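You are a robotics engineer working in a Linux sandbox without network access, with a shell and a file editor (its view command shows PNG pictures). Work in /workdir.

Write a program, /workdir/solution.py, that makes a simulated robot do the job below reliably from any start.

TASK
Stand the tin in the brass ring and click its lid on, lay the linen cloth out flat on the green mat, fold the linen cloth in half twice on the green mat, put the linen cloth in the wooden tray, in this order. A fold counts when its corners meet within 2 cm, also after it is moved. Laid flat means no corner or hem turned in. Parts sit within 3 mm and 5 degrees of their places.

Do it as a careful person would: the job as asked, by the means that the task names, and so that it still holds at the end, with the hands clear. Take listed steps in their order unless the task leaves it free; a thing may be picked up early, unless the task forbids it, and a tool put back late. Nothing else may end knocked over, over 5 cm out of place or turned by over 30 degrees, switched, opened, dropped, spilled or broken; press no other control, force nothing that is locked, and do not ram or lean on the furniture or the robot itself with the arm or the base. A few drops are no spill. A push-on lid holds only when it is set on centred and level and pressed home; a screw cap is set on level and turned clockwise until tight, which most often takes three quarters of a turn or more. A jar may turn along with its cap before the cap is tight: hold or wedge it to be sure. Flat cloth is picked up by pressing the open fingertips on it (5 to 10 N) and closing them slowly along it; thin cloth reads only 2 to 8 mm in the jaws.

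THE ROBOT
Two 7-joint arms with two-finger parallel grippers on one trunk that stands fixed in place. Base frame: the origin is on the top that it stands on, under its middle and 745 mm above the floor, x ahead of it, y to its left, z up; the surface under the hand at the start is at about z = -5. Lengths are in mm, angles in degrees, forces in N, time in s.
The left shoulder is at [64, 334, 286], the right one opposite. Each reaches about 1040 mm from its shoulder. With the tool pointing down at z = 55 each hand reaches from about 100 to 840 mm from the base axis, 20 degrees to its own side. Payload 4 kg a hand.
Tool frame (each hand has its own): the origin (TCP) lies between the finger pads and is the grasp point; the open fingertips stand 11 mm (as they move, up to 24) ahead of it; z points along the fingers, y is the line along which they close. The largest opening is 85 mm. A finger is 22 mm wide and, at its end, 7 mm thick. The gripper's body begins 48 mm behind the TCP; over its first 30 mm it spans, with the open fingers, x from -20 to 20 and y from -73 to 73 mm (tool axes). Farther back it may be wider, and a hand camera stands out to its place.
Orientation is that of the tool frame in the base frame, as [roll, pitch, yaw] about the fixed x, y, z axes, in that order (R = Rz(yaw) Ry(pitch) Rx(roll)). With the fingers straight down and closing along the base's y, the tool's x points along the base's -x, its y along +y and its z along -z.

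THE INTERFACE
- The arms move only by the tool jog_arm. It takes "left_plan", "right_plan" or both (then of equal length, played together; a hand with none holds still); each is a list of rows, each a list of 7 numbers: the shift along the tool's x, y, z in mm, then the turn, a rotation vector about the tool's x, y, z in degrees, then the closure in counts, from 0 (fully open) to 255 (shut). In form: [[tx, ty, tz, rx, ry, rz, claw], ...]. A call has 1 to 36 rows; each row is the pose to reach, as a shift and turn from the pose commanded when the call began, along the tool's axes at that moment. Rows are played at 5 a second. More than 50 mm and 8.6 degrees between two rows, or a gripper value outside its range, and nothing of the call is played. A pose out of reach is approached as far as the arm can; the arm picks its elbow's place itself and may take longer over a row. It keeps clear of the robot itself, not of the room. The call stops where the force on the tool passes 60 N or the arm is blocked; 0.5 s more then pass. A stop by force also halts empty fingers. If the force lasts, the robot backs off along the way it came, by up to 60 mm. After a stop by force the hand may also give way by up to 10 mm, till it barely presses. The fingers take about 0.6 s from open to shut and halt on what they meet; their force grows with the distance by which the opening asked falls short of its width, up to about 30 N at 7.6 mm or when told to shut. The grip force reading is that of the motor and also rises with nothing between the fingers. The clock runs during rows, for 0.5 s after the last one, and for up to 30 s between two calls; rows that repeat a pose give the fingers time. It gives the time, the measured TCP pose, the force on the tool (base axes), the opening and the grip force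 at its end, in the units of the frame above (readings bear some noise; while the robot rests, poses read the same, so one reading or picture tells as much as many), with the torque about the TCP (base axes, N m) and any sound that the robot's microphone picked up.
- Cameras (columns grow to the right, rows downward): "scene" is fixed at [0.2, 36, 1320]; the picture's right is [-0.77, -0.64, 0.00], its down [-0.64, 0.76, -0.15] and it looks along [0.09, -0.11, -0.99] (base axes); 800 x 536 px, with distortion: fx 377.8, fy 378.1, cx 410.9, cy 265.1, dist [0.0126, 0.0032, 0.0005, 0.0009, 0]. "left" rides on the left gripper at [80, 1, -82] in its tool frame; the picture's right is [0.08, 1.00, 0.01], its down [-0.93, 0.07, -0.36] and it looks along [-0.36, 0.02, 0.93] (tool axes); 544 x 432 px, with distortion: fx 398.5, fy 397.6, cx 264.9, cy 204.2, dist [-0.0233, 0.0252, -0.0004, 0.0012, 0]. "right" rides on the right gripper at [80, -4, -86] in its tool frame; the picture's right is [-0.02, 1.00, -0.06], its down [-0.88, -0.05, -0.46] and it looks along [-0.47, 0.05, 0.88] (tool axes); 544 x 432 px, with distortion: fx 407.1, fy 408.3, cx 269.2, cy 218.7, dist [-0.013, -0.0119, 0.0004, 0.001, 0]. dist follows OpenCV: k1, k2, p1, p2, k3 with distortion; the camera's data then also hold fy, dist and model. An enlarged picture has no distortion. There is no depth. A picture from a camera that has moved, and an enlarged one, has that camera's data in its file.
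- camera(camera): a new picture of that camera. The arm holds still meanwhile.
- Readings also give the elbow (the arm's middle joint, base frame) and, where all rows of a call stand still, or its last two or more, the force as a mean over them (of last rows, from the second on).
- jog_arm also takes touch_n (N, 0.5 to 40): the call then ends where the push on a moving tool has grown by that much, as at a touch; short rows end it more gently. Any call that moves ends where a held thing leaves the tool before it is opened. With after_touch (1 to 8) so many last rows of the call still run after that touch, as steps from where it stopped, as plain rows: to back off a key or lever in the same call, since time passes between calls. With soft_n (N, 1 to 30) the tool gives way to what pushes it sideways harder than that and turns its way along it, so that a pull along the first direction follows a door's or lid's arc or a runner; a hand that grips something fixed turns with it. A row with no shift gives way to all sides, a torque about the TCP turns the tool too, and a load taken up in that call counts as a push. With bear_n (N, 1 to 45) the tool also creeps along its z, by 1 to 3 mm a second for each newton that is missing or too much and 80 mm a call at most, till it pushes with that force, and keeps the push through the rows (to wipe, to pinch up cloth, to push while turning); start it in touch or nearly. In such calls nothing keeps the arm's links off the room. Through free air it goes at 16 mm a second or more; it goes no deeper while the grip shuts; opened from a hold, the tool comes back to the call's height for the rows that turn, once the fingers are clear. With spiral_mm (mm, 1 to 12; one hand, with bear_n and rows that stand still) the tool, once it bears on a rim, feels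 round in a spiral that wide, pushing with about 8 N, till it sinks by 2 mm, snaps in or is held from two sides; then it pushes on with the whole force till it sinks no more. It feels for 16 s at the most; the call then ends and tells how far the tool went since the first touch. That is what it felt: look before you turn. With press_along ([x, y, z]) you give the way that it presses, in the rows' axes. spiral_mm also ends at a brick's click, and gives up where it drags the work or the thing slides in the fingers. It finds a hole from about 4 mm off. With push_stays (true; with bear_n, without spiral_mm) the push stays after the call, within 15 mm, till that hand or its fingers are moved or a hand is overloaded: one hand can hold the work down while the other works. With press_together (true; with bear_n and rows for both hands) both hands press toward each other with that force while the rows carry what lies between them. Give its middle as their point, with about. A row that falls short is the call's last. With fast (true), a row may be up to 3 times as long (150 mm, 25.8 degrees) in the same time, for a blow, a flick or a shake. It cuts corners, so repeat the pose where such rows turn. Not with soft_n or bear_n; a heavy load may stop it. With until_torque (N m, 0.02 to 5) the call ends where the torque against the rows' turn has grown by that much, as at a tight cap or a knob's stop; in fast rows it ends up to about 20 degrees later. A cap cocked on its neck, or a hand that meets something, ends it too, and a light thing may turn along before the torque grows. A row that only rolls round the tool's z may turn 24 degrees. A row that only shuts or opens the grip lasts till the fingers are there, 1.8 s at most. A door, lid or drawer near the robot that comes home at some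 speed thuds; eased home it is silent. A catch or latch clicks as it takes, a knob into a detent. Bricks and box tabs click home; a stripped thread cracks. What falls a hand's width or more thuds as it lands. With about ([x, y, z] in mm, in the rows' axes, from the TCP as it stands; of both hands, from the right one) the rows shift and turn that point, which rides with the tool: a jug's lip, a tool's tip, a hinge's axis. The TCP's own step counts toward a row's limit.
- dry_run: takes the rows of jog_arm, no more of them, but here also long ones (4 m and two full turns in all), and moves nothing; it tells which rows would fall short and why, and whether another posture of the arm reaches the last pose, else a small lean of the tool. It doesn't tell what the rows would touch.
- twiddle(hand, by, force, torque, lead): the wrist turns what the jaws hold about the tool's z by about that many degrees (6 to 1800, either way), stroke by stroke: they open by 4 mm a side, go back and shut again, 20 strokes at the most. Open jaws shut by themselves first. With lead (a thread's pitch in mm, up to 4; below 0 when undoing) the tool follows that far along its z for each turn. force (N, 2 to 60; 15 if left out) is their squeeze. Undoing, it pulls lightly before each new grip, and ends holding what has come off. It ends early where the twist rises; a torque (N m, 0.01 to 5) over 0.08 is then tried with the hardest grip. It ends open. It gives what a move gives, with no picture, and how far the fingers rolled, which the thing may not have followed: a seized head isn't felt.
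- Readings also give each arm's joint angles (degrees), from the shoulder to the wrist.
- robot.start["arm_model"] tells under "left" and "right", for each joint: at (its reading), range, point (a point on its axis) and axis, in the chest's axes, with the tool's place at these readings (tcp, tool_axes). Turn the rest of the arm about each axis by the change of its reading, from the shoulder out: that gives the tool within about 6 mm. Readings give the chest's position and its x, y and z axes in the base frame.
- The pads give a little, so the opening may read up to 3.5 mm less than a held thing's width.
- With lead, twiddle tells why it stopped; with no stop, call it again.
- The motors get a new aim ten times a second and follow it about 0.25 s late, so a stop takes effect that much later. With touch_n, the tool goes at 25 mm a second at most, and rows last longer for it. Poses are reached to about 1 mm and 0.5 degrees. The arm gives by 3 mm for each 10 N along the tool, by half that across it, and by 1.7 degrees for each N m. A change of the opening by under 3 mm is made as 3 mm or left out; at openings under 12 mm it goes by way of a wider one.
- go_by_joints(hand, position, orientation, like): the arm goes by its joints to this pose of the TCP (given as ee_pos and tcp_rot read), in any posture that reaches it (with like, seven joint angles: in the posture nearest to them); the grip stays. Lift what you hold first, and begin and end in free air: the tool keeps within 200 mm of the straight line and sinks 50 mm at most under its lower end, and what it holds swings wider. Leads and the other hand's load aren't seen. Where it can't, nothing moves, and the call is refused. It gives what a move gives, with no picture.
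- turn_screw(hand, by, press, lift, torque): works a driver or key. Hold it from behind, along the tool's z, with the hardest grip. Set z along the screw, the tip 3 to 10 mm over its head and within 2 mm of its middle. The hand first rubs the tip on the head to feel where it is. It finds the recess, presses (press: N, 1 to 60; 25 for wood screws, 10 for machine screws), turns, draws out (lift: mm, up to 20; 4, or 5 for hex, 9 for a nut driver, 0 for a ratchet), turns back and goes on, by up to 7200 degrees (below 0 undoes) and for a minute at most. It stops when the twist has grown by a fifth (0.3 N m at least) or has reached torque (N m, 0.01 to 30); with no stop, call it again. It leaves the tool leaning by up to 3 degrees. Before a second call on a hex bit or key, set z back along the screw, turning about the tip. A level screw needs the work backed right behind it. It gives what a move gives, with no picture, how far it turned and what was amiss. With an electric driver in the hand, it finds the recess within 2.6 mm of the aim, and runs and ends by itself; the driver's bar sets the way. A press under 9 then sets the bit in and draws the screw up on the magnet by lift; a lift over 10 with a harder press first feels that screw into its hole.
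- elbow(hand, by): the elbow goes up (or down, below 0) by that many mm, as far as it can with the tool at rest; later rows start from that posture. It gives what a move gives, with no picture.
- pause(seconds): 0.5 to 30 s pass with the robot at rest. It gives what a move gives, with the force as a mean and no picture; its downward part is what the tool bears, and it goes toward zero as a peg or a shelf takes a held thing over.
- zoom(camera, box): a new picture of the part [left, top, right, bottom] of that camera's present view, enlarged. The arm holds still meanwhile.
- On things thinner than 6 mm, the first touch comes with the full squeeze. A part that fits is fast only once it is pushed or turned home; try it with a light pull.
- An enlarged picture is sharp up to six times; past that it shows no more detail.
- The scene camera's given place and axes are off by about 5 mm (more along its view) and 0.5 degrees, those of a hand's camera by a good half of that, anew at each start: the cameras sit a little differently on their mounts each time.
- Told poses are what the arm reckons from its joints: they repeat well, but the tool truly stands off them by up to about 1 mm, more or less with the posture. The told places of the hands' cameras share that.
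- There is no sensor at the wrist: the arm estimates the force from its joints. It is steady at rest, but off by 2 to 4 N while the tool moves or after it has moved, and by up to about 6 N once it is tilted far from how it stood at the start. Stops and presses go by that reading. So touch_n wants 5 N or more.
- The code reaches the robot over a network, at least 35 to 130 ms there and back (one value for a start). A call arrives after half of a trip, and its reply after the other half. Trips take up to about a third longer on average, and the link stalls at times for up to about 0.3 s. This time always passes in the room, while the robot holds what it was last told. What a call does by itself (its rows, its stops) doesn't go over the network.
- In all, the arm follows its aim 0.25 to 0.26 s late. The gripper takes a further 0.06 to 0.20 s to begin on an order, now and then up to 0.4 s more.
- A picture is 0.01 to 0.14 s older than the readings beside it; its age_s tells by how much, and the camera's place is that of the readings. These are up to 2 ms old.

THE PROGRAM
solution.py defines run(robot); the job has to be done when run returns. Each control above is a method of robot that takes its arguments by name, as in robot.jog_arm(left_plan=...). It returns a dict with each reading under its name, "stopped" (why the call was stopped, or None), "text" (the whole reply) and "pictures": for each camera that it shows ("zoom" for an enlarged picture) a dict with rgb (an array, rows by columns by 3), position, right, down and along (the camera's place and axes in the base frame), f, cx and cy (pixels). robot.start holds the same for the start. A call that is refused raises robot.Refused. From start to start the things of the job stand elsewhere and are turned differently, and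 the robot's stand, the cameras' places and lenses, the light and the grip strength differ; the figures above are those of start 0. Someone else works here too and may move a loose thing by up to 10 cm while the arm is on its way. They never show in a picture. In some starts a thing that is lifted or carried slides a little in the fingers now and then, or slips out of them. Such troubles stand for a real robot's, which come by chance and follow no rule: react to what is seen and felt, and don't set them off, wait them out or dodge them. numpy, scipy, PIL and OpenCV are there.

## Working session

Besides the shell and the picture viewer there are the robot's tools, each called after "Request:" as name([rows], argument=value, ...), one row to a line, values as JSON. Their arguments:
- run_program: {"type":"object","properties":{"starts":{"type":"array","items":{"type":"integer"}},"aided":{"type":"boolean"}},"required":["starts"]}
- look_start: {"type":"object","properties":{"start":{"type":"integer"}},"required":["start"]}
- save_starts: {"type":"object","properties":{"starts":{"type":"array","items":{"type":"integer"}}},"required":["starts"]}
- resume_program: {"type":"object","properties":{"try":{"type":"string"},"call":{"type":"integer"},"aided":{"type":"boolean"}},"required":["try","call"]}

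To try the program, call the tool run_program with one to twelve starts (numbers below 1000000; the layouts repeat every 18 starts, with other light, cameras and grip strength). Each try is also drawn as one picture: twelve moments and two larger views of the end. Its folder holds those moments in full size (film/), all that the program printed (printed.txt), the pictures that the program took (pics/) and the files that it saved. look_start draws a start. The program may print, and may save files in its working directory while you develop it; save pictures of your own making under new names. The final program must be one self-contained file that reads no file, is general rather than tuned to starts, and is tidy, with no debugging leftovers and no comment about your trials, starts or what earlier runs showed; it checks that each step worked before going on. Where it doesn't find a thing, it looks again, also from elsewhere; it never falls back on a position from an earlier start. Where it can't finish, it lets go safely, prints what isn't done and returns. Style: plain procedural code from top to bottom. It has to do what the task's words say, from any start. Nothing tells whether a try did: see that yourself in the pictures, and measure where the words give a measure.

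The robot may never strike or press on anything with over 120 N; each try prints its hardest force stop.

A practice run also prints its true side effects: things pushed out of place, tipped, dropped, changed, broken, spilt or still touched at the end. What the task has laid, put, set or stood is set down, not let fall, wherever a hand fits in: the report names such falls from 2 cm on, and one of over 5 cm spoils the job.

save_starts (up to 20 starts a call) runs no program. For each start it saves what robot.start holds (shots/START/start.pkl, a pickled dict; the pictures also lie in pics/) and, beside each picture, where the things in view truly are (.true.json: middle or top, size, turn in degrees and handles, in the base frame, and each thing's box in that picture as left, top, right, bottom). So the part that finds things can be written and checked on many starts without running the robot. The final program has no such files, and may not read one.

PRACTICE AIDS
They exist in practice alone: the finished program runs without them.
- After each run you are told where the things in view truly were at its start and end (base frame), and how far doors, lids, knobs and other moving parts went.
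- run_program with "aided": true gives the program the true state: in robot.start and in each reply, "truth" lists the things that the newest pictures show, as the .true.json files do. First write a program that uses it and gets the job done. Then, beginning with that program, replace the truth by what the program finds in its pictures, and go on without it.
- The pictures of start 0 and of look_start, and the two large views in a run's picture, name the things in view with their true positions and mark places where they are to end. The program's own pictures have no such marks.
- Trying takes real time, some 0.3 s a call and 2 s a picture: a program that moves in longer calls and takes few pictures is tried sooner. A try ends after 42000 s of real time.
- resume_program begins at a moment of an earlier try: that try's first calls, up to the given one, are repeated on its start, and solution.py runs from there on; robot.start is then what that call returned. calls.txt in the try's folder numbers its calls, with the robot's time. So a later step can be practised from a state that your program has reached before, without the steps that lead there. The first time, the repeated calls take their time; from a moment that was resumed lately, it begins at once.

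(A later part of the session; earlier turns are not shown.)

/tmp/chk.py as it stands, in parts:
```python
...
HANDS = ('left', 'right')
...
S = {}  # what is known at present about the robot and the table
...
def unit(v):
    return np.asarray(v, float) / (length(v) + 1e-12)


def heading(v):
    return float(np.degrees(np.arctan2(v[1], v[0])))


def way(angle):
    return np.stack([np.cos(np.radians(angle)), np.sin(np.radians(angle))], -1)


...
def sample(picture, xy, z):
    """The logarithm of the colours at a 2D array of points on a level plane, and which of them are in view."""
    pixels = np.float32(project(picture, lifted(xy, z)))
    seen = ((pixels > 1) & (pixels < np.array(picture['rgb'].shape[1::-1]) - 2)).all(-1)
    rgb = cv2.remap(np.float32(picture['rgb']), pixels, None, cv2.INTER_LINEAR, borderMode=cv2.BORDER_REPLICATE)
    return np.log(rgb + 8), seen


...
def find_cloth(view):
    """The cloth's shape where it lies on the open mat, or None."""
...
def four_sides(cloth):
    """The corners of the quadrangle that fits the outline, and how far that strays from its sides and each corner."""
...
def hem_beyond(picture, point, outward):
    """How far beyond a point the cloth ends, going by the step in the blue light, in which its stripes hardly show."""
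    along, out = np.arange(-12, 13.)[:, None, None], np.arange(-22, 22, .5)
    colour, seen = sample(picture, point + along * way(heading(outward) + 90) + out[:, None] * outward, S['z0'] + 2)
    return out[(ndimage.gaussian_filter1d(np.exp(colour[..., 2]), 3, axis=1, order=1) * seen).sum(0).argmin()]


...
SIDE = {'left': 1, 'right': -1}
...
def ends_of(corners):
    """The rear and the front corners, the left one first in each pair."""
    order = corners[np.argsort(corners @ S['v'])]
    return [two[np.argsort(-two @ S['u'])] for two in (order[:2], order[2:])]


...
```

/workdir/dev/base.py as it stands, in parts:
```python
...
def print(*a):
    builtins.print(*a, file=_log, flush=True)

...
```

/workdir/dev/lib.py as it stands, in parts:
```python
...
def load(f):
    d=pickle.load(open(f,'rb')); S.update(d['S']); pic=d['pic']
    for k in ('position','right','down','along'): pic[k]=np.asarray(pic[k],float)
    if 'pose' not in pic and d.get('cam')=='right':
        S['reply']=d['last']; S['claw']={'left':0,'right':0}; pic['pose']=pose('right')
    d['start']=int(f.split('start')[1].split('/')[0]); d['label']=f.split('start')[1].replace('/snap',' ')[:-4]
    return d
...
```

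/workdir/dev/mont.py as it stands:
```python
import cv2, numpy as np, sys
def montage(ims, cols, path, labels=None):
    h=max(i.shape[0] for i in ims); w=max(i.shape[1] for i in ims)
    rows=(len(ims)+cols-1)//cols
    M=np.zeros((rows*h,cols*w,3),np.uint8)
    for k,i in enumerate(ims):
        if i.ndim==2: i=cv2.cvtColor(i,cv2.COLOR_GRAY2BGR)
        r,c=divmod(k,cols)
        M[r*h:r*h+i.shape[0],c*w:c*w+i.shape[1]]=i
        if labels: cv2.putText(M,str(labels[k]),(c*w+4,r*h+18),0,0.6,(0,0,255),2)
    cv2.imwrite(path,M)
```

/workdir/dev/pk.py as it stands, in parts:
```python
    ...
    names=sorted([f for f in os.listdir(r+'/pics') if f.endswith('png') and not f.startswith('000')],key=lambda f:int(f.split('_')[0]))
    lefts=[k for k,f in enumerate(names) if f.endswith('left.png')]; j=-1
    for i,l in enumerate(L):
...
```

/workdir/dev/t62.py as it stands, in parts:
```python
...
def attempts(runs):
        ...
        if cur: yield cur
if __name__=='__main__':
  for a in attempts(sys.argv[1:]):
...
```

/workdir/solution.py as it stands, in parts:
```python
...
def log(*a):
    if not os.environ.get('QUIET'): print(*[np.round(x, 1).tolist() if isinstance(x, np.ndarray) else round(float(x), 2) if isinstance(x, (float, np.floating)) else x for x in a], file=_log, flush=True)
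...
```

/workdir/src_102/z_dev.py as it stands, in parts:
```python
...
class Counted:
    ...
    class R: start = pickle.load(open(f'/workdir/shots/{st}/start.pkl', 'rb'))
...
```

```bash
cd /workdir; cp dev/solution_102.py solution.py; cd dev; cat > t63.py <<'E'
import glob,re,numpy as np,sys
rows=[]
for r in sys.argv[1:]:
  for f in sorted(glob.glob(f'/workdir/runs/{r}_start*/log.txt')):
    st=int(f.split('start')[1].split('/')[0]); L=open(f).read().split('\n'); last=None; cur=None
    for l in L:
        if l.startswith('  snap'): snap=int(l.split()[1])
        if l.startswith('smooth'): cur=dict(st=st,ends=[eval(x) for x in re.findall(r'\[.*?\]',l)],before=last,F={},snap=snap)
        if l.startswith(('NOTE unreach','square','pull','span','MISHAP')): cur=None
        if cur and l.startswith('slid'):
            a=[eval(x) for x in re.findall(r'\[.*?\]',l)]; cur['F'][l.split()[1]]=(a[1],a[0])
        if l.startswith('CLOTH'):
            last=(float(l.split()[1]),np.array(eval(l[l.index('[['):])))
            if cur and cur['F']:
                P0,P1=cur['before'][1],last[1]; k=[np.argmin(np.linalg.norm(P0[:,:2]-e,axis=1)) for e in cur['ends']]
                d=np.linalg.norm((P1-P0)[:,:2],axis=1); hs=list(cur['F'])
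                rows.append((st,cur['snap'],cur['ends'],d[k[0]],d[k[1]],cur['before'][0],last[0],hs[0],cur['F'][hs[0]],cur['F'][hs[1]])); cur=None
print(len(rows),'strokes; held corner moved >8:',sum(r[4]>8 for r in rows),'>25:',sum(r[4]>25 for r in rows))
for r in rows:
    if r[4]>20: print(r[0],r[1],r[2],'d %.0f %.0f'%r[3:5],r[5],r[6],r[7],'Fs',r[8][0],'lean %.0f'%np.hypot(*r[8][1][4:6]),'Fh',r[9][0],'lean %.0f'%np.hypot(*r[9][1][4:6]))
ok=[r for r in rows if r[4]<8]
print('ok holder Fz',np.percentile([r[9][0][2] for r in ok],[5,25,50,75,95]),'stroker',np.percentile([r[8][0][2] for r in ok],[5,25,50,75,95]))
print('gain',np.mean([r[6]-r[5] for r in ok if r[5]>.5]))
E
python3 t63.py 087 090 100 101
```

```text
531 strokes; held corner moved >8: 48 >25: 11
203 46 [[160, -21], [175, -353]] d 26 23 0.96 0.95 l Fs [-10.1, -9.1, 1.5] lean 1 Fh [8.9, 5.8, 18.0] lean 8
203 61 [[-174, -343], [-165, -5]] d 44 50 0.94 0.92 r Fs [6.9, 3.5, 0.0] lean 5 Fh [-3.0, -2.5, 8.2] lean 0
209 28 [[-200, -68], [123, -61]] d 24 71 0.91 0.84 r Fs [-4.5, 9.0, 0.4] lean 1 Fh [3.0, -4.1, 8.0] lean 1
210 32 [[-174, -346], [144, -389]] d 86 111 0.9 0.87 r Fs [-21.0, 22.0, 4.7] lean 21 Fh [18.5, -18.6, -1.3] lean 12
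213 38 [[-167, -373], [172, -328]] d 97 140 0.94 0.88 r Fs [-1.3, 0.7, 0.9] lean 3 Fh [3.3, -2.1, 4.9] lean 0
214 56 [[-154, -379], [178, -369]] d 27 21 0.95 0.96 r Fs [-6.4, 6.6, 0.6] lean 16 Fh [2.8, -5.2, 8.8] lean 1
224 37 [[-164, -351], [156, -352]] d 31 28 0.92 0.92 r Fs [-6.8, 6.5, 0.1] lean 19 Fh [2.5, -5.8, 9.8] lean 1
224 72 [[-166, -349], [159, -359]] d 42 58 0.91 0.91 r Fs [-3.9, 2.2, -2.0] lean 18 Fh [2.4, -1.2, 6.8] lean 0
225 83 [[-168, -343], [-161, -37]] d 56 22 0.89 0.97 r Fs [1.6, 1.4, 1.0] lean 6 Fh [-0.3, -0.5, 5.2] lean 6
227 41 [[-172, -349], [164, -339]] d 30 22 0.93 0.94 r Fs [-3.1, 4.3, 5.6] lean 7 Fh [5.1, -4.2, 7.8] lean 1
239 40 [[182, -42], [-140, -18]] d 63 59 0.95 0.96 l Fs [8.1, -9.2, -1.0] lean 1 Fh [-6.8, 4.6, 13.5] lean 1
239 48 [[-167, -323], [-96, -64]] d 107 68 0.85 0.95 r Fs [0.3, -0.8, 2.6] lean 3 Fh [-2.2, 0.3, 6.2] lean 0
242 28 [[-159, -364], [161, -331]] d 98 109 0.95 0.88 r Fs [0.6, 2.9, 3.6] lean 18 Fh [2.4, -3.5, 5.2] lean 0
242 32 [[-160, -368], [162, -335]] d 87 92 0.97 0.92 r Fs [-0.2, 1.0, 0.6] lean 21 Fh [0.9, -2.3, 5.3] lean 0
244 79 [[-143, -328], [178, -350]] d 76 75 0.9 0.9 r Fs [0.3, 3.1, -0.3] lean 24 Fh [1.0, -3.3, 8.4] lean 1
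ok holder Fz [ 7.2  10.5  13.65 16.6  19.7 ] stroker [-2.  -0.9  0.   0.9  2.7]
gain 0.0021369294605809125
```

```bash
cd /workdir; python3 - <<'E'
import glob,os
for s in (1000,1001,1009,1011):
    nums=sorted({int(os.path.basename(f).split('_')[0]) for f in glob.glob(f'runs/102_start{s}/pics/*.png')})[1:]
    L=[l.split() for l in open(f'runs/102_start{s}/calls.txt')]
    cams=[int(l[0]) for l in L if l[3] in('camera','zoom')]
    off=[(c,n-c) for n,c in zip(nums,cams)]
    from collections import Counter
    print(s,len(nums),len(cams),Counter(l[3] for l in L)); print([o for k,o in enumerate(off) if k==0 or o[1]!=off[k-1][1]])
E
grep -n "dry_run" src/*.py; sed -n '/^def look_at(/,/^def /p' src/b_vision.py
```

```text
1000 105 105 Counter({'jog_arm': 715, 'go_by_joints': 257, 'camera': 105})
[(2, 0), (12, 3), (16, 4), (18, 5), (22, 6), (24, 7), (26, 8), (28, 9), (32, 10), (39, 11), (50, 14), (54, 15), (57, 16), (69, 19), (81, 21), (94, 24), (109, 27), (125, 29), (158, 32), (176, 35), (199, 37), (217, 38), (240, 40), (261, 42), (281, 43), (295, 44), (311, 45), (335, 46), (351, 47), (367, 48), (399, 49), (413, 50), (447, 51), (461, 52), (484, 53), (516, 54), (536, 55), (571, 56), (596, 57), (637, 58), (677, 59), (711, 60), (754, 61), (775, 62), (812, 63), (860, 64), (906, 65), (976, 66), (1008, 67), (1055, 68)]
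1001 100 100 Counter({'jog_arm': 763, 'go_by_joints': 279, 'camera': 100})
[(2, 0), (12, 3), (16, 4), (18, 5), (20, 6), (24, 7), (28, 8), (34, 9), (39, 10), (51, 14), (58, 15), (70, 18), (82, 20), (93, 22), (95, 23), (108, 25), (130, 28), (144, 30), (158, 31), (172, 33), (186, 34), (206, 36), (220, 37), (234, 38), (259, 40), (273, 41), (287, 42), (303, 43), (328, 45), (362, 47), (376, 48), (400, 49), (422, 50), (447, 51), (461, 52), (489, 53), (517, 54), (549, 55), (563, 56), (593, 57), (633, 58), (671, 59), (713, 60), (763, 61), (801, 62), (849, 63), (891, 64), (957, 65), (985, 66), (1046, 67), (1094, 68), (1138, 69)]
1009 67 67 Counter({'jog_arm': 334, 'go_by_joints': 139, 'camera': 67})
[(2, 0), (12, 3), (16, 4), (18, 5), (22, 6), (24, 7), (28, 8), (32, 9), (39, 10), (50, 13), (57, 14), (69, 17), (80, 19), (91, 21), (93, 22), (108, 24), (150, 29), (175, 32), (196, 34), (220, 36), (244, 38), (266, 39), (268, 40), (289, 41), (303, 42), (319, 43), (337, 44), (367, 45), (383, 46), (401, 47), (424, 48), (440, 49), (472, 50), (492, 51), (508, 52), (536, 53)]
1011 39 39 Counter({'jog_arm': 152, 'go_by_joints': 72, 'camera': 39})
[(2, 0), (12, 3), (16, 4), (18, 5), (22, 6), (24, 7), (28, 8), (34, 9), (39, 10), (51, 14), (58, 15), (70, 18), (82, 20), (93, 22), (95, 23), (108, 25), (129, 28), (150, 31), (164, 33), (178, 34), (194, 35), (196, 36), (214, 37), (229, 39), (241, 40), (259, 42)]
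def look_at(xy, height, turn=0, lean=(0, 0)):
    """Take the right hand's camera over xy, its picture's top toward the mat's front, and take a picture."""
    for extra in (0, -20, 20, -45, 45, -90):
        q = view_pose(xy, height, heading(-S['v']) % 360 + turn + extra, lean)
        if q is not None:
            if length((pose('right') - q)[:6]) > 3 or S['claw']['right']:
                jump('right', q)
            return snap()
    raise GiveUp('the camera cannot be taken to where it has to look')


def project(picture, points):
```

```bash
cd /workdir; python3 - <<'E'
import sys,glob,os,cv2,json
sys.path.insert(0,'dev')
from mont import montage
L=[(1002,819),(1002,1175),(1002,1997),(1002,2893),(1003,1403),(1003,2035),(1003,2682),(1000,605)]
montage([cv2.resize(cv2.imread(f'runs/102_start{s}/pics/{n:03d}_right.png')[60:290,155:395],None,fx=1.9,fy=1.9,interpolation=cv2.INTER_CUBIC) for s,n in L],4,'out/m1.png',L)
E
cd dev; cat > t64.py <<'E'
from t62 import *
import re
for a in attempts(['078','079','087','090','100','101']):
    s=a['stages']
    if len(s)>1:
        x=s[1]; P=x['P']; g2=np.linalg.norm((P[:,None]-P)[...,:2],axis=-1).max()
        sc=max(-x['ex'].min()-2,x['ex'].max(),x['w']+2,x['b']+1)
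        gt=s[-1]['G'] if 'tray' in a and len(s)>a['tray'] else '-'
        print(f"{sc:.0f}:{g2:.0f}/{x['G']}/{gt}")
E
python3 t64.py | sort -n | tr '\n' ' '
```

```text
4:10/12/10 4:12/12/12 4:12/16/16 4:17/16/- 4:17/18/13 4:38/42/249 4:5/11/7 4:5/6/5 4:6/6/6 4:6/7/7 4:7/7/7 4:9/9/14 5:10/11/7 5:11/10/11 5:12/13/11 5:12/13/19 5:14/18/16 5:16/17/12 5:20/25/22 5:7/12/10 5:8/24/22 5:9/10/9 5:9/14/53 6:10/10/8 6:11/16/14 6:11/17/13 6:12/28/22 6:13/15/13 6:15/19/15 6:16/16/14 6:16/19/16 6:17/18/14 6:18/19/19 6:18/20/17 6:18/21/- 6:20/19/13 6:23/23/110 6:30/30/- 6:30/33/- 6:7/8/9 6:8/14/15 6:8/15/11 6:9/9/8 7:11/11/11 7:13/16/13 7:14/14/14 7:14/15/18 7:14/16/10 7:15/15/13 7:15/16/15 7:15/17/53 7:16/18/17 7:18/20/18 7:19/19/19 7:19/25/19 7:21/24/20 7:22/27/- 7:23/22/22 7:29/34/28 7:32/32/31 7:4/13/9 7:8/13/13 7:8/17/14 7:9/9/8 8:13/12/- 8:15/17/- 8:16/17/- 8:20/20/- 8:23/26/- 8:24/24/- 8:26/27/- 9:10/13/- 9:11/10/- 9:11/13/- 9:12/14/- 9:17/17/- 9:18/19/- 9:22/23/- 9:27/29/- 9:38/38/- 10:12/15/- 10:13/14/- 10:14/13/- 10:28/28/- 10:28/28/- 10:30/30/- 11:18/18/- 12:15/23/- 12:16/21/- 12:21/22/- 14:17/17/- 14:25/25/- 15:19/19/- 15:23/23/- 15:25/26/- 
```

View /workdir/out/m1.png

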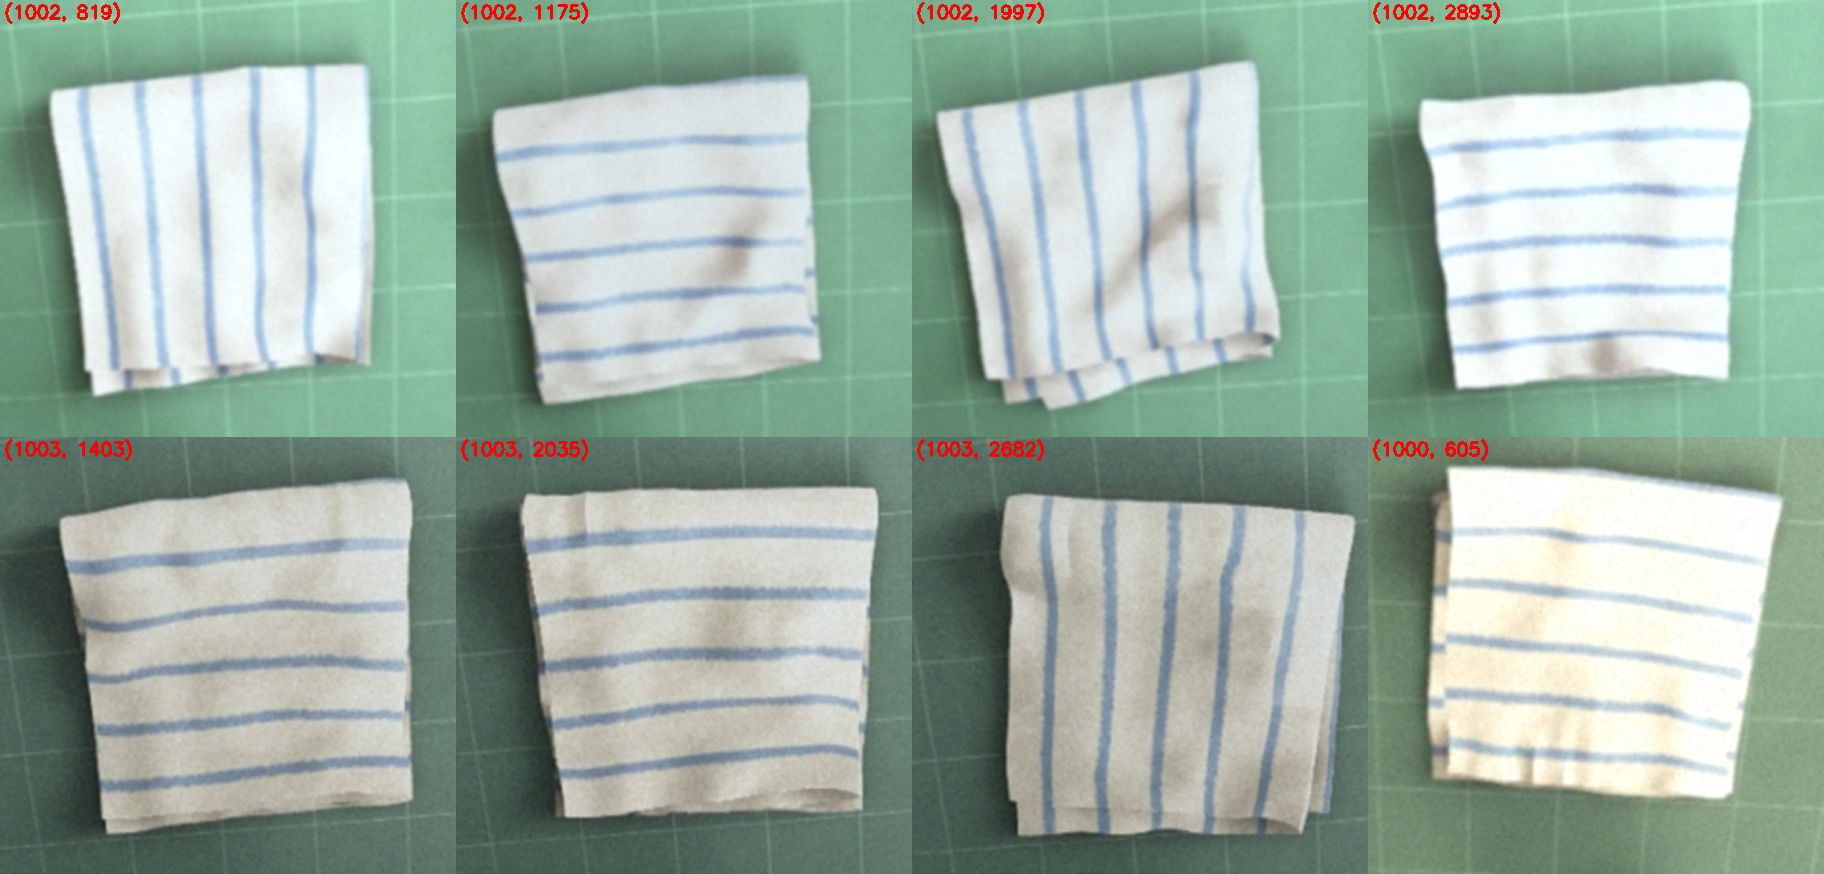

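```bash
cd /workdir/dev; grep -n "goal = {hand: hems" ../src_0[789]*/f_fold.py ../src_10*/f_fold.py | cut -c1-190; cat > t65.py <<'E'
from t62 import *
A=[]
for a in attempts(sys.argv[1:]):
    s=a['stages']
    if len(s)>1:
        P=s[0]['P']; o=np.argsort(P[:,1]); R,F=o[:2],o[2:]; R=R[np.argsort(P[R,2])]; F=F[np.argsort(-P[F,2])]
        Q=s[1]['P']; d=Q[F].mean(0)-Q[R].mean(0); moved=Q[R].mean(0)-P[R].mean(0)
        t=''
        if 'tray' in a and len(s)>a['tray']:
            T=s[-1]['P']; e=T[F].mean(0)-T[R].mean(0); t='tray du %.0f dv %.0f'%(e[1],-e[0])
        A.append([*d,*moved[:2],Q[F[1],1]-Q[R,1].min()])
        if len(sys.argv)<4: print(a['st'],a['st']%18,'top-bottom',d.round().tolist(),'rear moved',moved[:2].round().tolist(),'Rv',(P[R[1]]-P[R[0]])[1],'Fv',P[F,1],t)
A=np.array(A); print('median',np.median(A,0),'sd',A.std(0).round(1))
E
python3 t65.py 100 101; python3 t65.py 078 079 087 090
```

```text
../src_078/f_fold.py:168:    goal = {hand: hems[hand] + leftward * 3 + forward * (flaps[hand] + 8) for hand in HANDS}
../src_079/f_fold.py:170:    goal = {hand: hems[hand] + leftward * 3 + forward * (flaps[hand] + 12 + 2 * SIDE[hand]) for hand in HANDS}
../src_087/f_fold.py:184:    goal = {hand: hems[hand] + leftward * 3 + forward * (flaps[hand] + 11 + 1.5 * SIDE[hand]) for hand in HANDS}
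../src_090/f_fold.py:185:    goal = {hand: hems[hand] + leftward * 3 + forward * (flaps[hand] + 11 + 1.5 * SIDE[hand]) for hand in HANDS}
../src_100/f_fold.py:190:    goal = {hand: hems[hand] + leftward * 3 + forward * (flaps[hand] + 11 + 1.5 * SIDE[hand]) for hand in HANDS}
../src_101/f_fold.py:190:    goal = {hand: hems[hand] + leftward * 3 + forward * (flaps[hand] + 11 + 1.5 * SIDE[hand]) for hand in HANDS}
../src_102/f_fold.py:195:    goal = {hand: hems[hand] + leftward * 3 + forward * (flaps[hand] + 11 + 1.5 * SIDE[hand]) for hand in HANDS}
222 6 top-bottom [-14.0, 0.0, 4.0] rear moved [-2.0, -48.0] Rv -5 Fv [28 29] 
222 6 top-bottom [3.0, 6.0, 4.0] rear moved [2.0, -8.0] Rv 2 Fv [25 28] tray du -0 dv 8
223 7 top-bottom [2.0, 6.0, 3.0] rear moved [3.0, 4.0] Rv 2 Fv [26 28] tray du 1 dv 4
225 9 top-bottom [2.0, -8.0, 7.0] rear moved [-4.0, 7.0] Rv 11 Fv [33 33] 
225 9 top-bottom [-8.0, 2.0, 6.0] rear moved [1.0, -9.0] Rv 10 Fv [41 36] tray du -10 dv 4
227 11 top-bottom [-4.0, 1.0, 2.0] rear moved [0.0, 0.0] Rv 1 Fv [33 29] tray du -4 dv 2
228 12 top-bottom [2.0, 7.0, 14.0] rear moved [-3.0, -6.0] Rv 4 Fv [28 30] tray du -3 dv 4
229 13 top-bottom [-3.0, 2.0, 8.0] rear moved [2.0, 2.0] Rv 6 Fv [33 24] tray du -6 dv 0
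230 14 top-bottom [-8.0, -6.0, 6.0] rear moved [0.0, 2.0] Rv 3 Fv [30 33] tray du -10 dv -4
231 15 top-bottom [-2.0, -12.0, 2.0] rear moved [2.0, 3.0] Rv 0 Fv [27 27] 
231 15 top-bottom [6.0, 2.0, 4.0] rear moved [0.0, 4.0] Rv 2 Fv [23 29] 
232 16 top-bottom [-4.0, -3.0, 10.0] rear moved [-0.0, -2.0] Rv -10 Fv [27 38] tray du -4 dv -2
233 17 top-bottom [1.0, 2.0, 3.0] rear moved [2.0, -0.0] Rv 1 Fv [34 28] tray du 0 dv -0
234 0 top-bottom [1.0, 2.0, 3.0] rear moved [1.0, -1.0] Rv 9 Fv [30 30] tray du -1 dv 2
235 1 top-bottom [3.0, 0.0, 7.0] rear moved [-2.0, -6.0] Rv 3 Fv [30 24] tray du 0 dv 4
236 2 top-bottom [0.0, 2.0, 10.0] rear moved [1.0, -4.0] Rv 5 Fv [31 27] tray du -4 dv -0
237 3 top-bottom [-6.0, 0.0, 4.0] rear moved [0.0, 0.0] Rv 2 Fv [32 28] tray du -2 dv 6
238 4 top-bottom [1.0, 5.0, 10.0] rear moved [-0.0, -2.0] Rv 5 Fv [37 29] tray du -4 dv 4
239 5 top-bottom [15.0, -4.0, 6.0] rear moved [-14.0, 8.0] Rv 7 Fv [31 27] 
239 5 top-bottom [10.0, 9.0, 16.0] rear moved [-10.0, -20.0] Rv 5 Fv [29 29] 
239 5 top-bottom [2.0, 12.0, 6.0] rear moved [0.0, -22.0] Rv 6 Fv [28 24] 
239 5 top-bottom [4.0, -4.0, 4.0] rear moved [-2.0, 4.0] Rv 8 Fv [32 29] 
242 8 top-bottom [0.0, -2.0, 3.0] rear moved [0.0, 8.0] Rv 3 Fv [28 29] tray du 1 dv -0
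243 9 top-bottom [1.0, -0.0, 2.0] rear moved [2.0, 1.0] Rv 7 Fv [31 31] tray du -2 dv 1
244 10 top-bottom [8.0, 14.0, 4.0] rear moved [0.0, -3.0] Rv 12 Fv [28 28] 
244 10 top-bottom [8.0, 13.0, 4.0] rear moved [-1.0, -26.0] Rv 3 Fv [20 27] 
246 12 top-bottom [-8.0, -4.0, 2.0] rear moved [4.0, 1.0] Rv 8 Fv [31 28] 
246 12 top-bottom [-1.0, -2.0, 8.0] rear moved [2.0, 6.0] Rv 4 Fv [24 21] tray du -3 dv -0
246 12 top-bottom [-6.0, -2.0, 5.0] rear moved [3.0, -15.0] Rv 16 Fv [26 25] tray du -46 dv 12
249 15 top-bottom [-6.0, -4.0, 12.0] rear moved [-1.0, -4.0] Rv 1 Fv [25 33] tray du -6 dv 0
250 16 top-bottom [4.0, 6.0, 8.0] rear moved [1.0, -4.0] Rv 6 Fv [33 29] tray du -2 dv 4
median [ 1.   1.   5.   0.5 -1.   7. ] sd [ 5.9  5.8  3.5  3.6 11.3  8.4]
median [ 0.75 -1.25  5.    0.    0.5   2.  ] sd [5.9 8.  4.  3.7 6.8 8.7]
```

```bash
cd /workdir/dev; cat > t66.py <<'E'
import glob,re,numpy as np,sys
rows=[]
for r in sys.argv[1:]:
  for f in sorted(glob.glob(f'/workdir/runs/{r}_start*/log.txt')):
    st=int(f.split('start')[1].split('/')[0]); L=open(f).read().split('\n'); want=None; cur={}; n=0
    for l in L:
        if l.startswith('FOLD1'): cur={}; want='f1'; n+=1
        if l.startswith('taken r') and 'f2' not in cur: want='taken'
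        if l.startswith('over r'): want='over'
        if l.startswith('FOLD2'): want='f2'
        if l.startswith('tilts') and 'tilts' not in cur: cur['tilts']=re.findall(r'-?\d+\.?\d*',l.replace('float64',''))
        if l.startswith('CLOTH') and want:
            cur[want]=np.array(eval(l[l.index('[['):]))
            if want=='f2' and 'over' in cur:
                P=cur['f1']; o=np.argsort(P[:,1]); R,F=o[:2],o[2:]; r0=P[R].mean(0)[:2]
                g=lambda k,I:(cur[k][I].mean(0)[:2]-r0).round().astype(int).tolist()
                Q=cur['f2']; rows.append((g('over',R)[1],f"{st} #{n} tilt {cur['tilts'][:2]} rear: taken {g('taken',R)} over {g('over',R)} end {g('f2',R)} | top: over {g('over',F)} end {g('f2',F)} G{np.linalg.norm(Q[:,None]-Q,axis=-1).max():.0f}",g('over',R)+g('f2',R)+g('over',F)+g('f2',F)))
            want=None
rows.sort()
for r in rows[:12]+rows[-5:]: print(r[1].replace(', ',' '))
A=np.array([r[2] for r in rows]); print(len(A),'median',np.median(A,0),'sd',A.std(0).round(1)); print('corr v',np.corrcoef(A[:,1],A[:,7]-A[:,3])[0,1],np.polyfit(A[:,1],A[:,7]-A[:,3],1),'u',np.corrcoef(A[:,0],A[:,6]-A[:,2])[0,1],np.polyfit(A[:,0],A[:,6]-A[:,2],1))
E
python3 t66.py 079 087 090 100 101
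```

```text
239 #3 tilt ['66' '26'] rear: taken [0 1] over [-9 -20] end [-10 -20] | top: over [4 22] end [0 -10] G27
239 #4 tilt ['66' '26'] rear: taken [2 -1] over [1 -13] end [0 -22] | top: over [1 18] end [3 -10] G29
187 #2 tilt ['60' '32'] rear: taken [0 0] over [5 -12] end [8 -14] | top: over [8 17] end [12 -11] G28
198 #2 tilt ['66' '24'] rear: taken [0 0] over [-4 -11] end [-4 -10] | top: over [-6 18] end [-9 -4] G25
246 #3 tilt ['66' '26'] rear: taken [-2 2] over [4 -11] end [3 -15] | top: over [0 18] end [-3 -16] G23
225 #3 tilt ['66' '26'] rear: taken [-1 0] over [1 -8] end [1 -9] | top: over [-15 30] end [-7 -6] G16
202 #3 tilt ['66' '26'] rear: taken [0 2] over [-3 -6] end [-3 -6] | top: over [2 26] end [0 -2] G15
228 #1 tilt ['66' '26'] rear: taken [0 2] over [-3 -6] end [-3 -6] | top: over [0 26] end [-2 0] G28
235 #1 tilt ['66' '26'] rear: taken [0 2] over [-2 -6] end [-2 -6] | top: over [2 24] end [0 -6] G12
186 #1 tilt ['60' '19'] rear: taken [0 0] over [-2 -5] end [-2 -6] | top: over [2 26] end [0 4] G24
185 #2 tilt ['60' '36'] rear: taken [-6 7] over [-18 -4] end [-12 -4] | top: over [1 21] end [-5 -6] G17
192 #1 tilt ['60' '37'] rear: taken [2 4] over [0 -4] end [0 -4] | top: over [4 26] end [6 0] G16
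225 #1 tilt ['66' '26'] rear: taken [-4 9] over [-5 8] end [-4 7] | top: over [0 29] end [-2 -1] G17
239 #1 tilt ['66' '26'] rear: taken [-12 10] over [-14 8] end [-14 8] | top: over [0 30] end [1 5] G26
193 #3 tilt ['60' '37'] rear: taken [0 6] over [1 9] end [4 8] | top: over [-10 30] end [-5 -8] G24
210 #2 tilt ['66' '26'] rear: taken [-2 6] over [-1 9] end [-1 8] | top: over [-2 34] end [2 3] G15
242 #1 tilt ['66' '26'] rear: taken [-2 5] over [-1 10] end [0 8] | top: over [-2 28] end [0 5] G6
77 median [ 0.  0.  0.  0.  0. 26.  0.  0.] sd [3.7 5.4 3.7 8.5 5.5 4.6 5.3 7.8]
corr v -0.5510109381485897 [-0.606446    0.81307073] u -0.3940973100257212 [-0.61462287 -0.87841849]
```

```bash
cd /workdir/dev; sed -n 1,112p ../src/b_vision.py; cat > t67.py <<'E'
from lib import *
import re
def overs(runs):
  for r in runs:
    for f in sorted(glob.glob(f'/workdir/runs/{r}_start*/log.txt')):
      D=os.path.dirname(f); st=int(D.split('start')[1]); L=open(f).read().split('\n'); n=0
      for i,l in enumerate(L):
        if l.startswith('  snap'): sn=int(l.split()[1]); si=i
        if l.startswith('FOLD1'): n+=1
        if l.startswith('over r'):
            call=int(l.split()[7]); calls=[x.split() for x in open(D+'/calls.txt')]
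            pics=sorted(glob.glob(D+'/pics/*.png'),key=lambda f:int(os.path.basename(f).split('_')[0]))[3:]
            refused=sum(x.startswith('   refused') for x in L[:i])
            cams=[int(x[0]) for x in calls if x[3] in('camera','zoom')]
            k=min(range(len(cams)-1),key=lambda k:abs(cams[k]-call-1)+100*(not pics[k+1].endswith('left.png'))+3*(cams[k]<call-refused))
            cl=[np.array(eval(x[x.index('[['):])) for x in L[i:i+3] if x.startswith('CLOTH')]
            c0=[np.array(eval(x[x.index('[['):])) for x in L[si:i] if x.startswith('CLOTH')][0]
            c2=[np.array(eval(x[x.index('[['):])) for x in L[i:i+12] if x.startswith('CLOTH')]
            def pic(p):
                j={k:np.array(v,float) if isinstance(v,list) else v for k,v in json.load(open(p[:-3]+'json')).items()}; j['rgb']=cv2.imread(p)[...,::-1].copy(); return j
            yield dict(st=st,n=n,snap=f'{D}/snap{sn:02d}.pkl',right=pic(pics[k]),left=pic(pics[k+1]),P0=c0,P=cl[0] if cl else c2[0],sure=bool(cl))
if __name__=='__main__':
  ims=[];lab=[]
  for o in overs(['100','101']):
    if (o['st'],o['n']) in ((239,3),(239,4),(243,1),(250,1),(244,3),(222,1)):
        ims+=[cv2.resize(o[c]['rgb'][...,::-1],(400,318)) for c in('left','right')]; lab+=[f"{o['st']} {o['n']}"]*2
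  montage(ims,4,'/workdir/out/m1.png',lab)
E
python3 t67.py
```

```text
# ---------------------------------------------------------------- pictures

def reframed(picture, origin, axes):
    """The picture with its camera's place and axes carried out of the frame given."""
    turned = {key: axes @ picture[key] for key in ('right', 'down', 'along')}
    return dict(picture, position=origin + axes @ picture['position'], **turned)


def with_mount_error(shot, error):
    """A hand camera's picture, with the camera shifted and turned on its bracket."""
    axes = tool_axes(shot['pose'])
    turn = Rotation.from_rotvec(axes @ error[3:], degrees=True).as_matrix()
    return reframed(shot, shot['position'] + axes @ error[:3] - turn @ shot['position'], turn)


def snap(hand='right'):
    """A new picture from a hand's camera."""
    reply = S['robot'].camera(camera=hand)
    shot = with_mount_error(dict(reply['pictures'][hand], pose=pose(hand)), S['mount error'] * (hand == 'right'))
    log_shot(shot, reply)
    return shot


def view_pose(xy, height, yaw, lean):
    """A pose of the right hand whose camera looks at xy from above, with about this lean, or None."""
    mount = S['mount']
    ray = unit(mount['along'] - .12 * mount['down'])
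    q = np.array([0, 0, 0, yaw, 0, 0, 0.])
    aim = tool_axes(q) @ ray
    upright = -unit(aim[:2]) * np.degrees(np.arccos(-aim[2]))
    for slant in (0, 4, -4, 8, -8, 12, -12, 16, -16, 20, -20, 25, -25, 30):
        q[4:6] = upright + lean + unit(xy - FOOT['right']) * slant
        aim = tool_axes(q) @ ray
        q[:3] = lifted(xy, S['z0']) + aim * height / aim[2] - tool_axes(q) @ mount['position']
        if in_reach('right', q):
            return q
    return None


def look_at(xy, height, turn=0, lean=(0, 0)):
    """Take the right hand's camera over xy, its picture's top toward the mat's front, and take a picture."""
    for extra in (0, -20, 20, -45, 45, -90):
        q = view_pose(xy, height, heading(-S['v']) % 360 + turn + extra, lean)
        if q is not None:
            if length((pose('right') - q)[:6]) > 3 or S['claw']['right']:
                jump('right', q)
            return snap()
    raise GiveUp('the camera cannot be taken to where it has to look')


def project(picture, points):
    d = np.asarray(points, float) - picture['position']
    depth = np.maximum(d @ picture['along'], 1)
    x, y = d @ picture['right'] / depth, d @ picture['down'] / depth
    if picture.get('dist') is not None:
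        k1, k2, p1, p2, k3 = picture['dist']
        r = np.minimum(x * x + y * y, 3)
        scale = 1 + k1 * r + k2 * r * r + k3 * r ** 3
        x, y = x * scale + 2 * p1 * x * y + p2 * (r + 2 * x * x), y * scale + p1 * (r + 2 * y * y) + 2 * p2 * x * y
    return np.stack([picture['cx'] + picture['f'] * x, picture['cy'] + picture.get('fy', picture['f']) * y], -1)


def sample(picture, xy, z):
    """The logarithm of the colours at a 2D array of points on a level plane, and which of them are in view."""
    pixels = np.float32(project(picture, lifted(xy, z)))
    seen = ((pixels > 1) & (pixels < np.array(picture['rgb'].shape[1::-1]) - 2)).all(-1)
    rgb = cv2.remap(np.float32(picture['rgb']), pixels, None, cv2.INTER_LINEAR, borderMode=cv2.BORDER_REPLICATE)
    return np.log(rgb + 8), seen


def shadow(picture, points, z):
    """Where points appear on the level plane z."""
    eye, points = np.asarray(picture['position']), np.asarray(points, float)
    return (eye + (points - eye) * ((eye[2] - z) / np.maximum(eye[2] - points[..., 2], 20))[..., None])[..., :2]


def covered(view, points):
    """The cells of a plan view inside the convex hull of these points."""
    places = np.clip((np.asarray(points) - view['grid'][0, 0]) / view['step'], -9000, 9000)
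    mask = np.zeros(view['seen'].shape, np.uint8)
    return cv2.fillConvexPoly(mask, cv2.convexHull(np.int32(np.round(places))), 1) > 0


def cells(view, points):
    ij = np.int32(np.round((np.asarray(points) - view['grid'][0, 0]) / view['step']))
    ij = np.clip(ij, 0, len(view['grid']) - 1)
    return ij[..., 1], ij[..., 0]


def plan_view(picture, middle, half, z, step=1):
    """The picture redrawn as seen from straight above, with its own hand's fingers counted as not seen."""
    ticks = np.arange(-half, half + 1, step, dtype=float)
    grid = np.stack(np.meshgrid(ticks, ticks), -1) + middle
    colour, seen = sample(picture, grid, z)
    view = dict(picture=picture, grid=grid, step=step, z=z, colour=blur(colour, .8), seen=seen)
    if 'pose' in picture:
        q = picture['pose']
        for side in (-1, 1):
            finger = np.array([[x, side * y, d] for x in (-15, 15) for y in (39, 66) for d in (-50, 14)])
            view['seen'] &= ~covered(view, shadow(picture, q[:3] + finger @ tool_axes(q).T, z))
    return view


def blur(image, sigma):
    return cv2.GaussianBlur(np.float32(image), (0, 0), sigma)


def grown(mask, by):
    """The mask widened by so many cells, or narrowed if that is below zero."""
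    if by < 0:
        return ~grown(~mask, -by)
    return cv2.distanceTransform(np.uint8(~mask), cv2.DIST_L2, 5) <= by
```

View /workdir/out/m1.png

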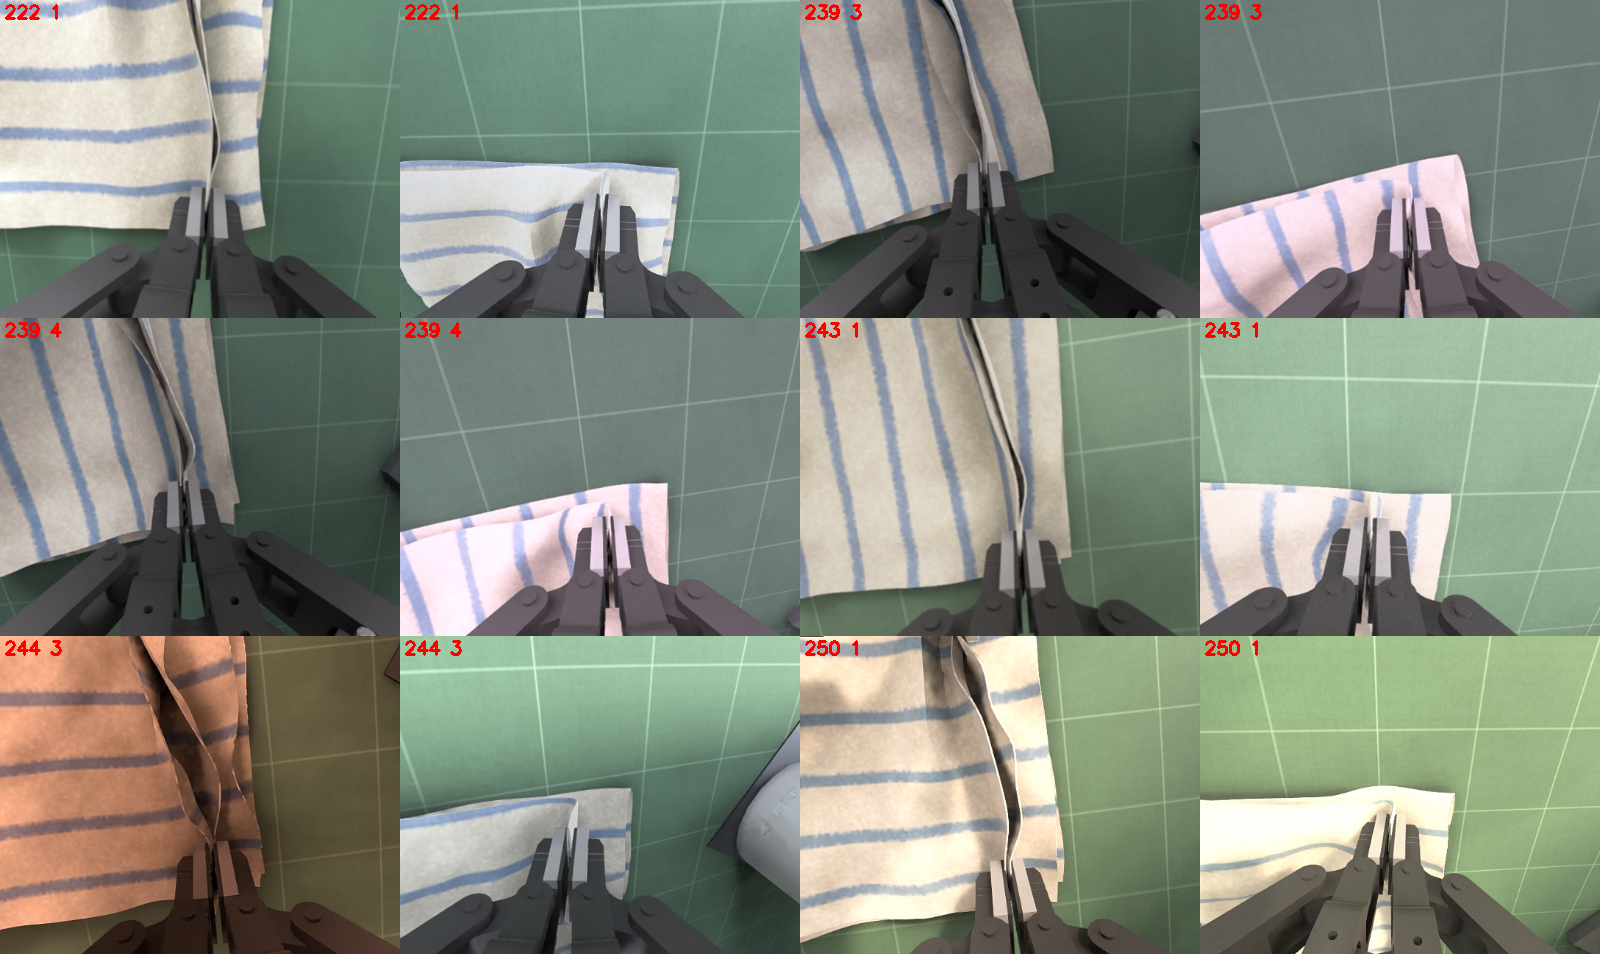

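```bash
cd /workdir/dev; cat > t68.py <<'E'
from t67 import *
os.environ['QUIET']='1'
def hem(picture, point, outward):
    along, out = np.arange(-8, 9.)[:, None, None], np.arange(-22, 22, .5)
    colour, seen = sample(picture, point + along * way(heading(outward) + 90) + out[:, None] * outward, S['z0'] + 2)
    return out[(ndimage.gaussian_filter1d(np.exp(colour[..., 2]), 3, axis=1, order=1) * seen).sum(0).argmin()]
R=[]
for o in overs(sys.argv[1:]):
    d=load(o['snap']); cloth=find_cloth(d['pic'],0)
    rear,front=ends_of(four_sides(cloth)[0]); forward=unit(front.mean(0)-rear.mean(0)); leftward=way(heading(forward)+90)
    back={h:12+hem_beyond(o[h],c-leftward*SIDE[h]*(25 if h=='left' else 15)-forward*12,-forward) for h,c in zip(HANDS,rear)}
    side=hem_beyond(o['right'],rear[1]+forward*(14-back['right']),-leftward)
    I=np.argsort(o['P0'][:,1])[:2]; m=(o['P'][I]-o['P0'][I]).mean(0)
    R.append((m[1],-back['left'],-back['right'],m[0],-side))
    if max(map(abs,R[-1]))>7: print(o['st'],o['n'],'' if o['sure'] else 'end','true v %.0f seen L %.0f R %.0f | true u %.0f seen %.0f'%R[-1])
R=np.array(R); print(len(R),'median',np.median(R,0),'mad',1.48*np.median(abs(R-np.median(R,0)),0)); e=R[:,1]-R[:,0]; print('left err',np.percentile(e,[5,25,50,75,95]),'u err',np.percentile(R[:,4]-R[:,3],[5,25,50,75,95]))
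E
python3 t68.py 087 090 100 101; sed -e "s/^rows.sort()/rows.sort(key=lambda r:r[2][3]-r[2][1])/; s/rows\[:12\]+rows\[-5:\]/rows[:8]/" t66.py > t66b.py; python3 t66b.py 079 087 090 100 101 | head -8
```

```text
198 2  true v -11 seen L -7 R 4 | true u -4 seen 3
199 1  true v 0 seen L 8 R 2 | true u 0 seen 4
200 1  true v 1 seen L 1 R -4 | true u 4 seen 8
205 1  true v -1 seen L 2 R 8 | true u 0 seen -2
207 1  true v -4 seen L -2 R 0 | true u 4 seen 18
208 1  true v 5 seen L 4 R 1 | true u 3 seen 8
209 1  true v 4 seen L 4 R -7 | true u -0 seen 9
210 2  true v 9 seen L 4 R 1 | true u -1 seen -6
213 1  true v 2 seen L 1 R 4 | true u 0 seen 10
214 2  true v 6 seen L 8 R 8 | true u 5 seen 14
216 2  true v 4 seen L 7 R 8 | true u -8 seen 7
222 1  true v -2 seen L 4 R 8 | true u -4 seen 4
222 2  true v -1 seen L 3 R -2 | true u 0 seen 10
225 1  true v 8 seen L 8 R 8 | true u -5 seen 6
225 3  true v -8 seen L -0 R -1 | true u 1 seen 2
228 1  true v -6 seen L -2 R 8 | true u -3 seen -3
230 1  true v 1 seen L 4 R 2 | true u 0 seen 8
231 5  true v 4 seen L 2 R -4 | true u 0 seen 10
236 1  true v -4 seen L -2 R -0 | true u -1 seen 12
239 1  true v 8 seen L -6 R -2 | true u -14 seen -6
239 3  true v -20 seen L -10 R 8 | true u -9 seen -3
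239 4  true v -13 seen L -3 R 8 | true u 1 seen 3
239 5  true v 4 seen L 6 R 8 | true u -2 seen 2
242 1  true v 10 seen L 5 R 4 | true u -1 seen 2
246 1  true v 0 seen L 0 R -1 | true u 0 seen 10
246 2  true v 6 seen L 4 R -10 | true u 0 seen 4
246 3  true v -11 seen L -10 R -4 | true u 4 seen 8
61 median [0.  1.5 2.5 0.  3. ] mad [5.18 3.7  4.44 1.48 3.7 ]
left err [-4.  -0.5  1.   3.5  7.5] u err [-1.   1.5  4.5  6.5 11.5]
222 #1 tilt ['66' '19'] rear: taken [0 0] over [-4 -2] end [-2 -48] | top: over [-1 28] end [-15 -48] G19
244 #3 tilt ['66' '26'] rear: taken [0 3] over [0 -2] end [-1 -26] | top: over [6 21] end [6 -12] G18
219 #3 tilt ['66' '13'] rear: taken [0 1] over [4 4] end [4 -12] | top: over [3 25] end [5 -8] G33
239 #4 tilt ['66' '26'] rear: taken [2 -1] over [1 -13] end [0 -22] | top: over [1 18] end [3 -10] G29
222 #2 tilt ['66' '19'] rear: taken [0 1] over [0 -1] end [2 -8] | top: over [3 23] end [4 -2] G13
182 #1 tilt ['60' '26'] rear: taken [1 2] over [0 -2] end [0 -7] | top: over [2 26] end [0 -6] G24
185 #3 tilt ['60' '37'] rear: taken [2 6] over [-1 6] end [1 2] | top: over [4 30] end [8 -14] G21
204 #2 tilt ['66' '19'] rear: taken [0 -2] over [6 -4] end [8 -8] | top: over [-6 28] end [-2 -3] G17
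```

```bash
cd /workdir/dev; sed -i "s/sure=bool(cl))/sure=bool(cl),Q=c2[len(cl)] if len(c2)>len(cl) else None)/" t67.py; cat > t69.py <<'E'
from t67 import *
os.environ['QUIET']='1'
R=[]
for o in overs(sys.argv[1:]):
    if o['Q'] is None: continue
    d=load(o['snap']); cloth=find_cloth(d['pic'],0)
    rear,front=ends_of(four_sides(cloth)[0]); forward=unit(front.mean(0)-rear.mean(0)); leftward=way(heading(forward)+90)
    def back(pic,h,ins): 
        c=rear[0] if h=='left' else rear[1]; p=c+unit(rear.mean(0)-c)*ins
        return 8+hem_beyond(pic,p-forward*8,-forward)
    L,Rr=back(o['left'],'left',21),back(o['right'],'right',15); L0,R0=back(d['pic'],'left',21),back(d['pic'],'right',15)
    side=hem_beyond(o['right'],rear[1]+forward*(14-Rr),-leftward); side0=hem_beyond(d['pic'],rear[1]+forward*14,-leftward)
    I=np.argsort(o['P0'][:,1]); e=o['Q'][I[2:]].mean(0)-o['Q'][I[:2]].mean(0); m=(o['P'][I[:2]]-o['P0'][I[:2]]).mean(0)
    R.append((e[0],e[1],m[0],m[1],L,Rr,L-L0,Rr-R0,side,side-side0))
R=np.array(R); np.set_printoptions(precision=2,suppress=True,linewidth=150); print(len(R),'du dv mu mv L R dL dR s ds\nmean',R.mean(0),'\nsd',R.std(0)); print(np.corrcoef(R.T)[:4])
for y in (0,1):
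  for cols in ([4],[6],[4,5],[6,7],[8],[9],[4,5,8],[6,7,9],[2,3]):
    X=np.c_[R[:,cols],np.ones(len(R))]; b=np.linalg.lstsq(X,R[:,y],rcond=None)[0]; print(y,cols,b,'res %.1f'%(R[:,y]-X@b).std())
E
python3 t69.py 087 090 100 101
```

```text
60 du dv mu mv L R dL dR s ds
mean [-0.57  1.32 -0.68 -0.37 -0.72 -2.9  -0.9  -3.52 -3.98 -3.56] 
sd [6.13 5.11 3.21 5.33 4.64 4.36 4.83 4.39 4.37 4.26]
[[ 1.    0.24 -0.45  0.03 -0.02 -0.14 -0.06 -0.19  0.26  0.33]
 [ 0.24  1.    0.1  -0.5   0.49 -0.08  0.47 -0.09  0.07  0.08]
 [-0.45  0.1   1.   -0.04  0.2   0.31  0.21  0.3  -0.46 -0.52]
 [ 0.03 -0.5  -0.04  1.   -0.81  0.22 -0.82  0.22 -0.06 -0.14]]
0 [4] [-0.02 -0.58] res 6.1
0 [6] [-0.08 -0.64] res 6.1
0 [4, 5] [-0.03 -0.2  -1.16] res 6.1
0 [6, 7] [-0.08 -0.27 -1.59] res 6.0
0 [8] [0.37 0.89] res 5.9
0 [9] [0.47 1.11] res 5.8
0 [4, 5, 8] [-0.06 -0.12  0.35  0.42] res 5.9
0 [6, 7, 9] [-0.14 -0.17  0.45  0.32] res 5.7
0 [2, 3] [-0.86  0.02 -1.14] res 5.5
1 [4] [0.54 1.72] res 4.4
1 [6] [0.5  1.77] res 4.5
1 [4, 5] [ 0.54 -0.07  1.51] res 4.4
1 [6, 7] [ 0.5  -0.1   1.42] res 4.5
1 [8] [0.08 1.63] res 5.1
1 [9] [0.1  1.67] res 5.1
1 [4, 5, 8] [ 0.54 -0.07 -0.    1.51] res 4.4
1 [6, 7, 9] [ 0.5  -0.1  -0.01  1.39] res 4.5
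1 [2, 3] [ 0.13 -0.47  1.24] res 4.4
```

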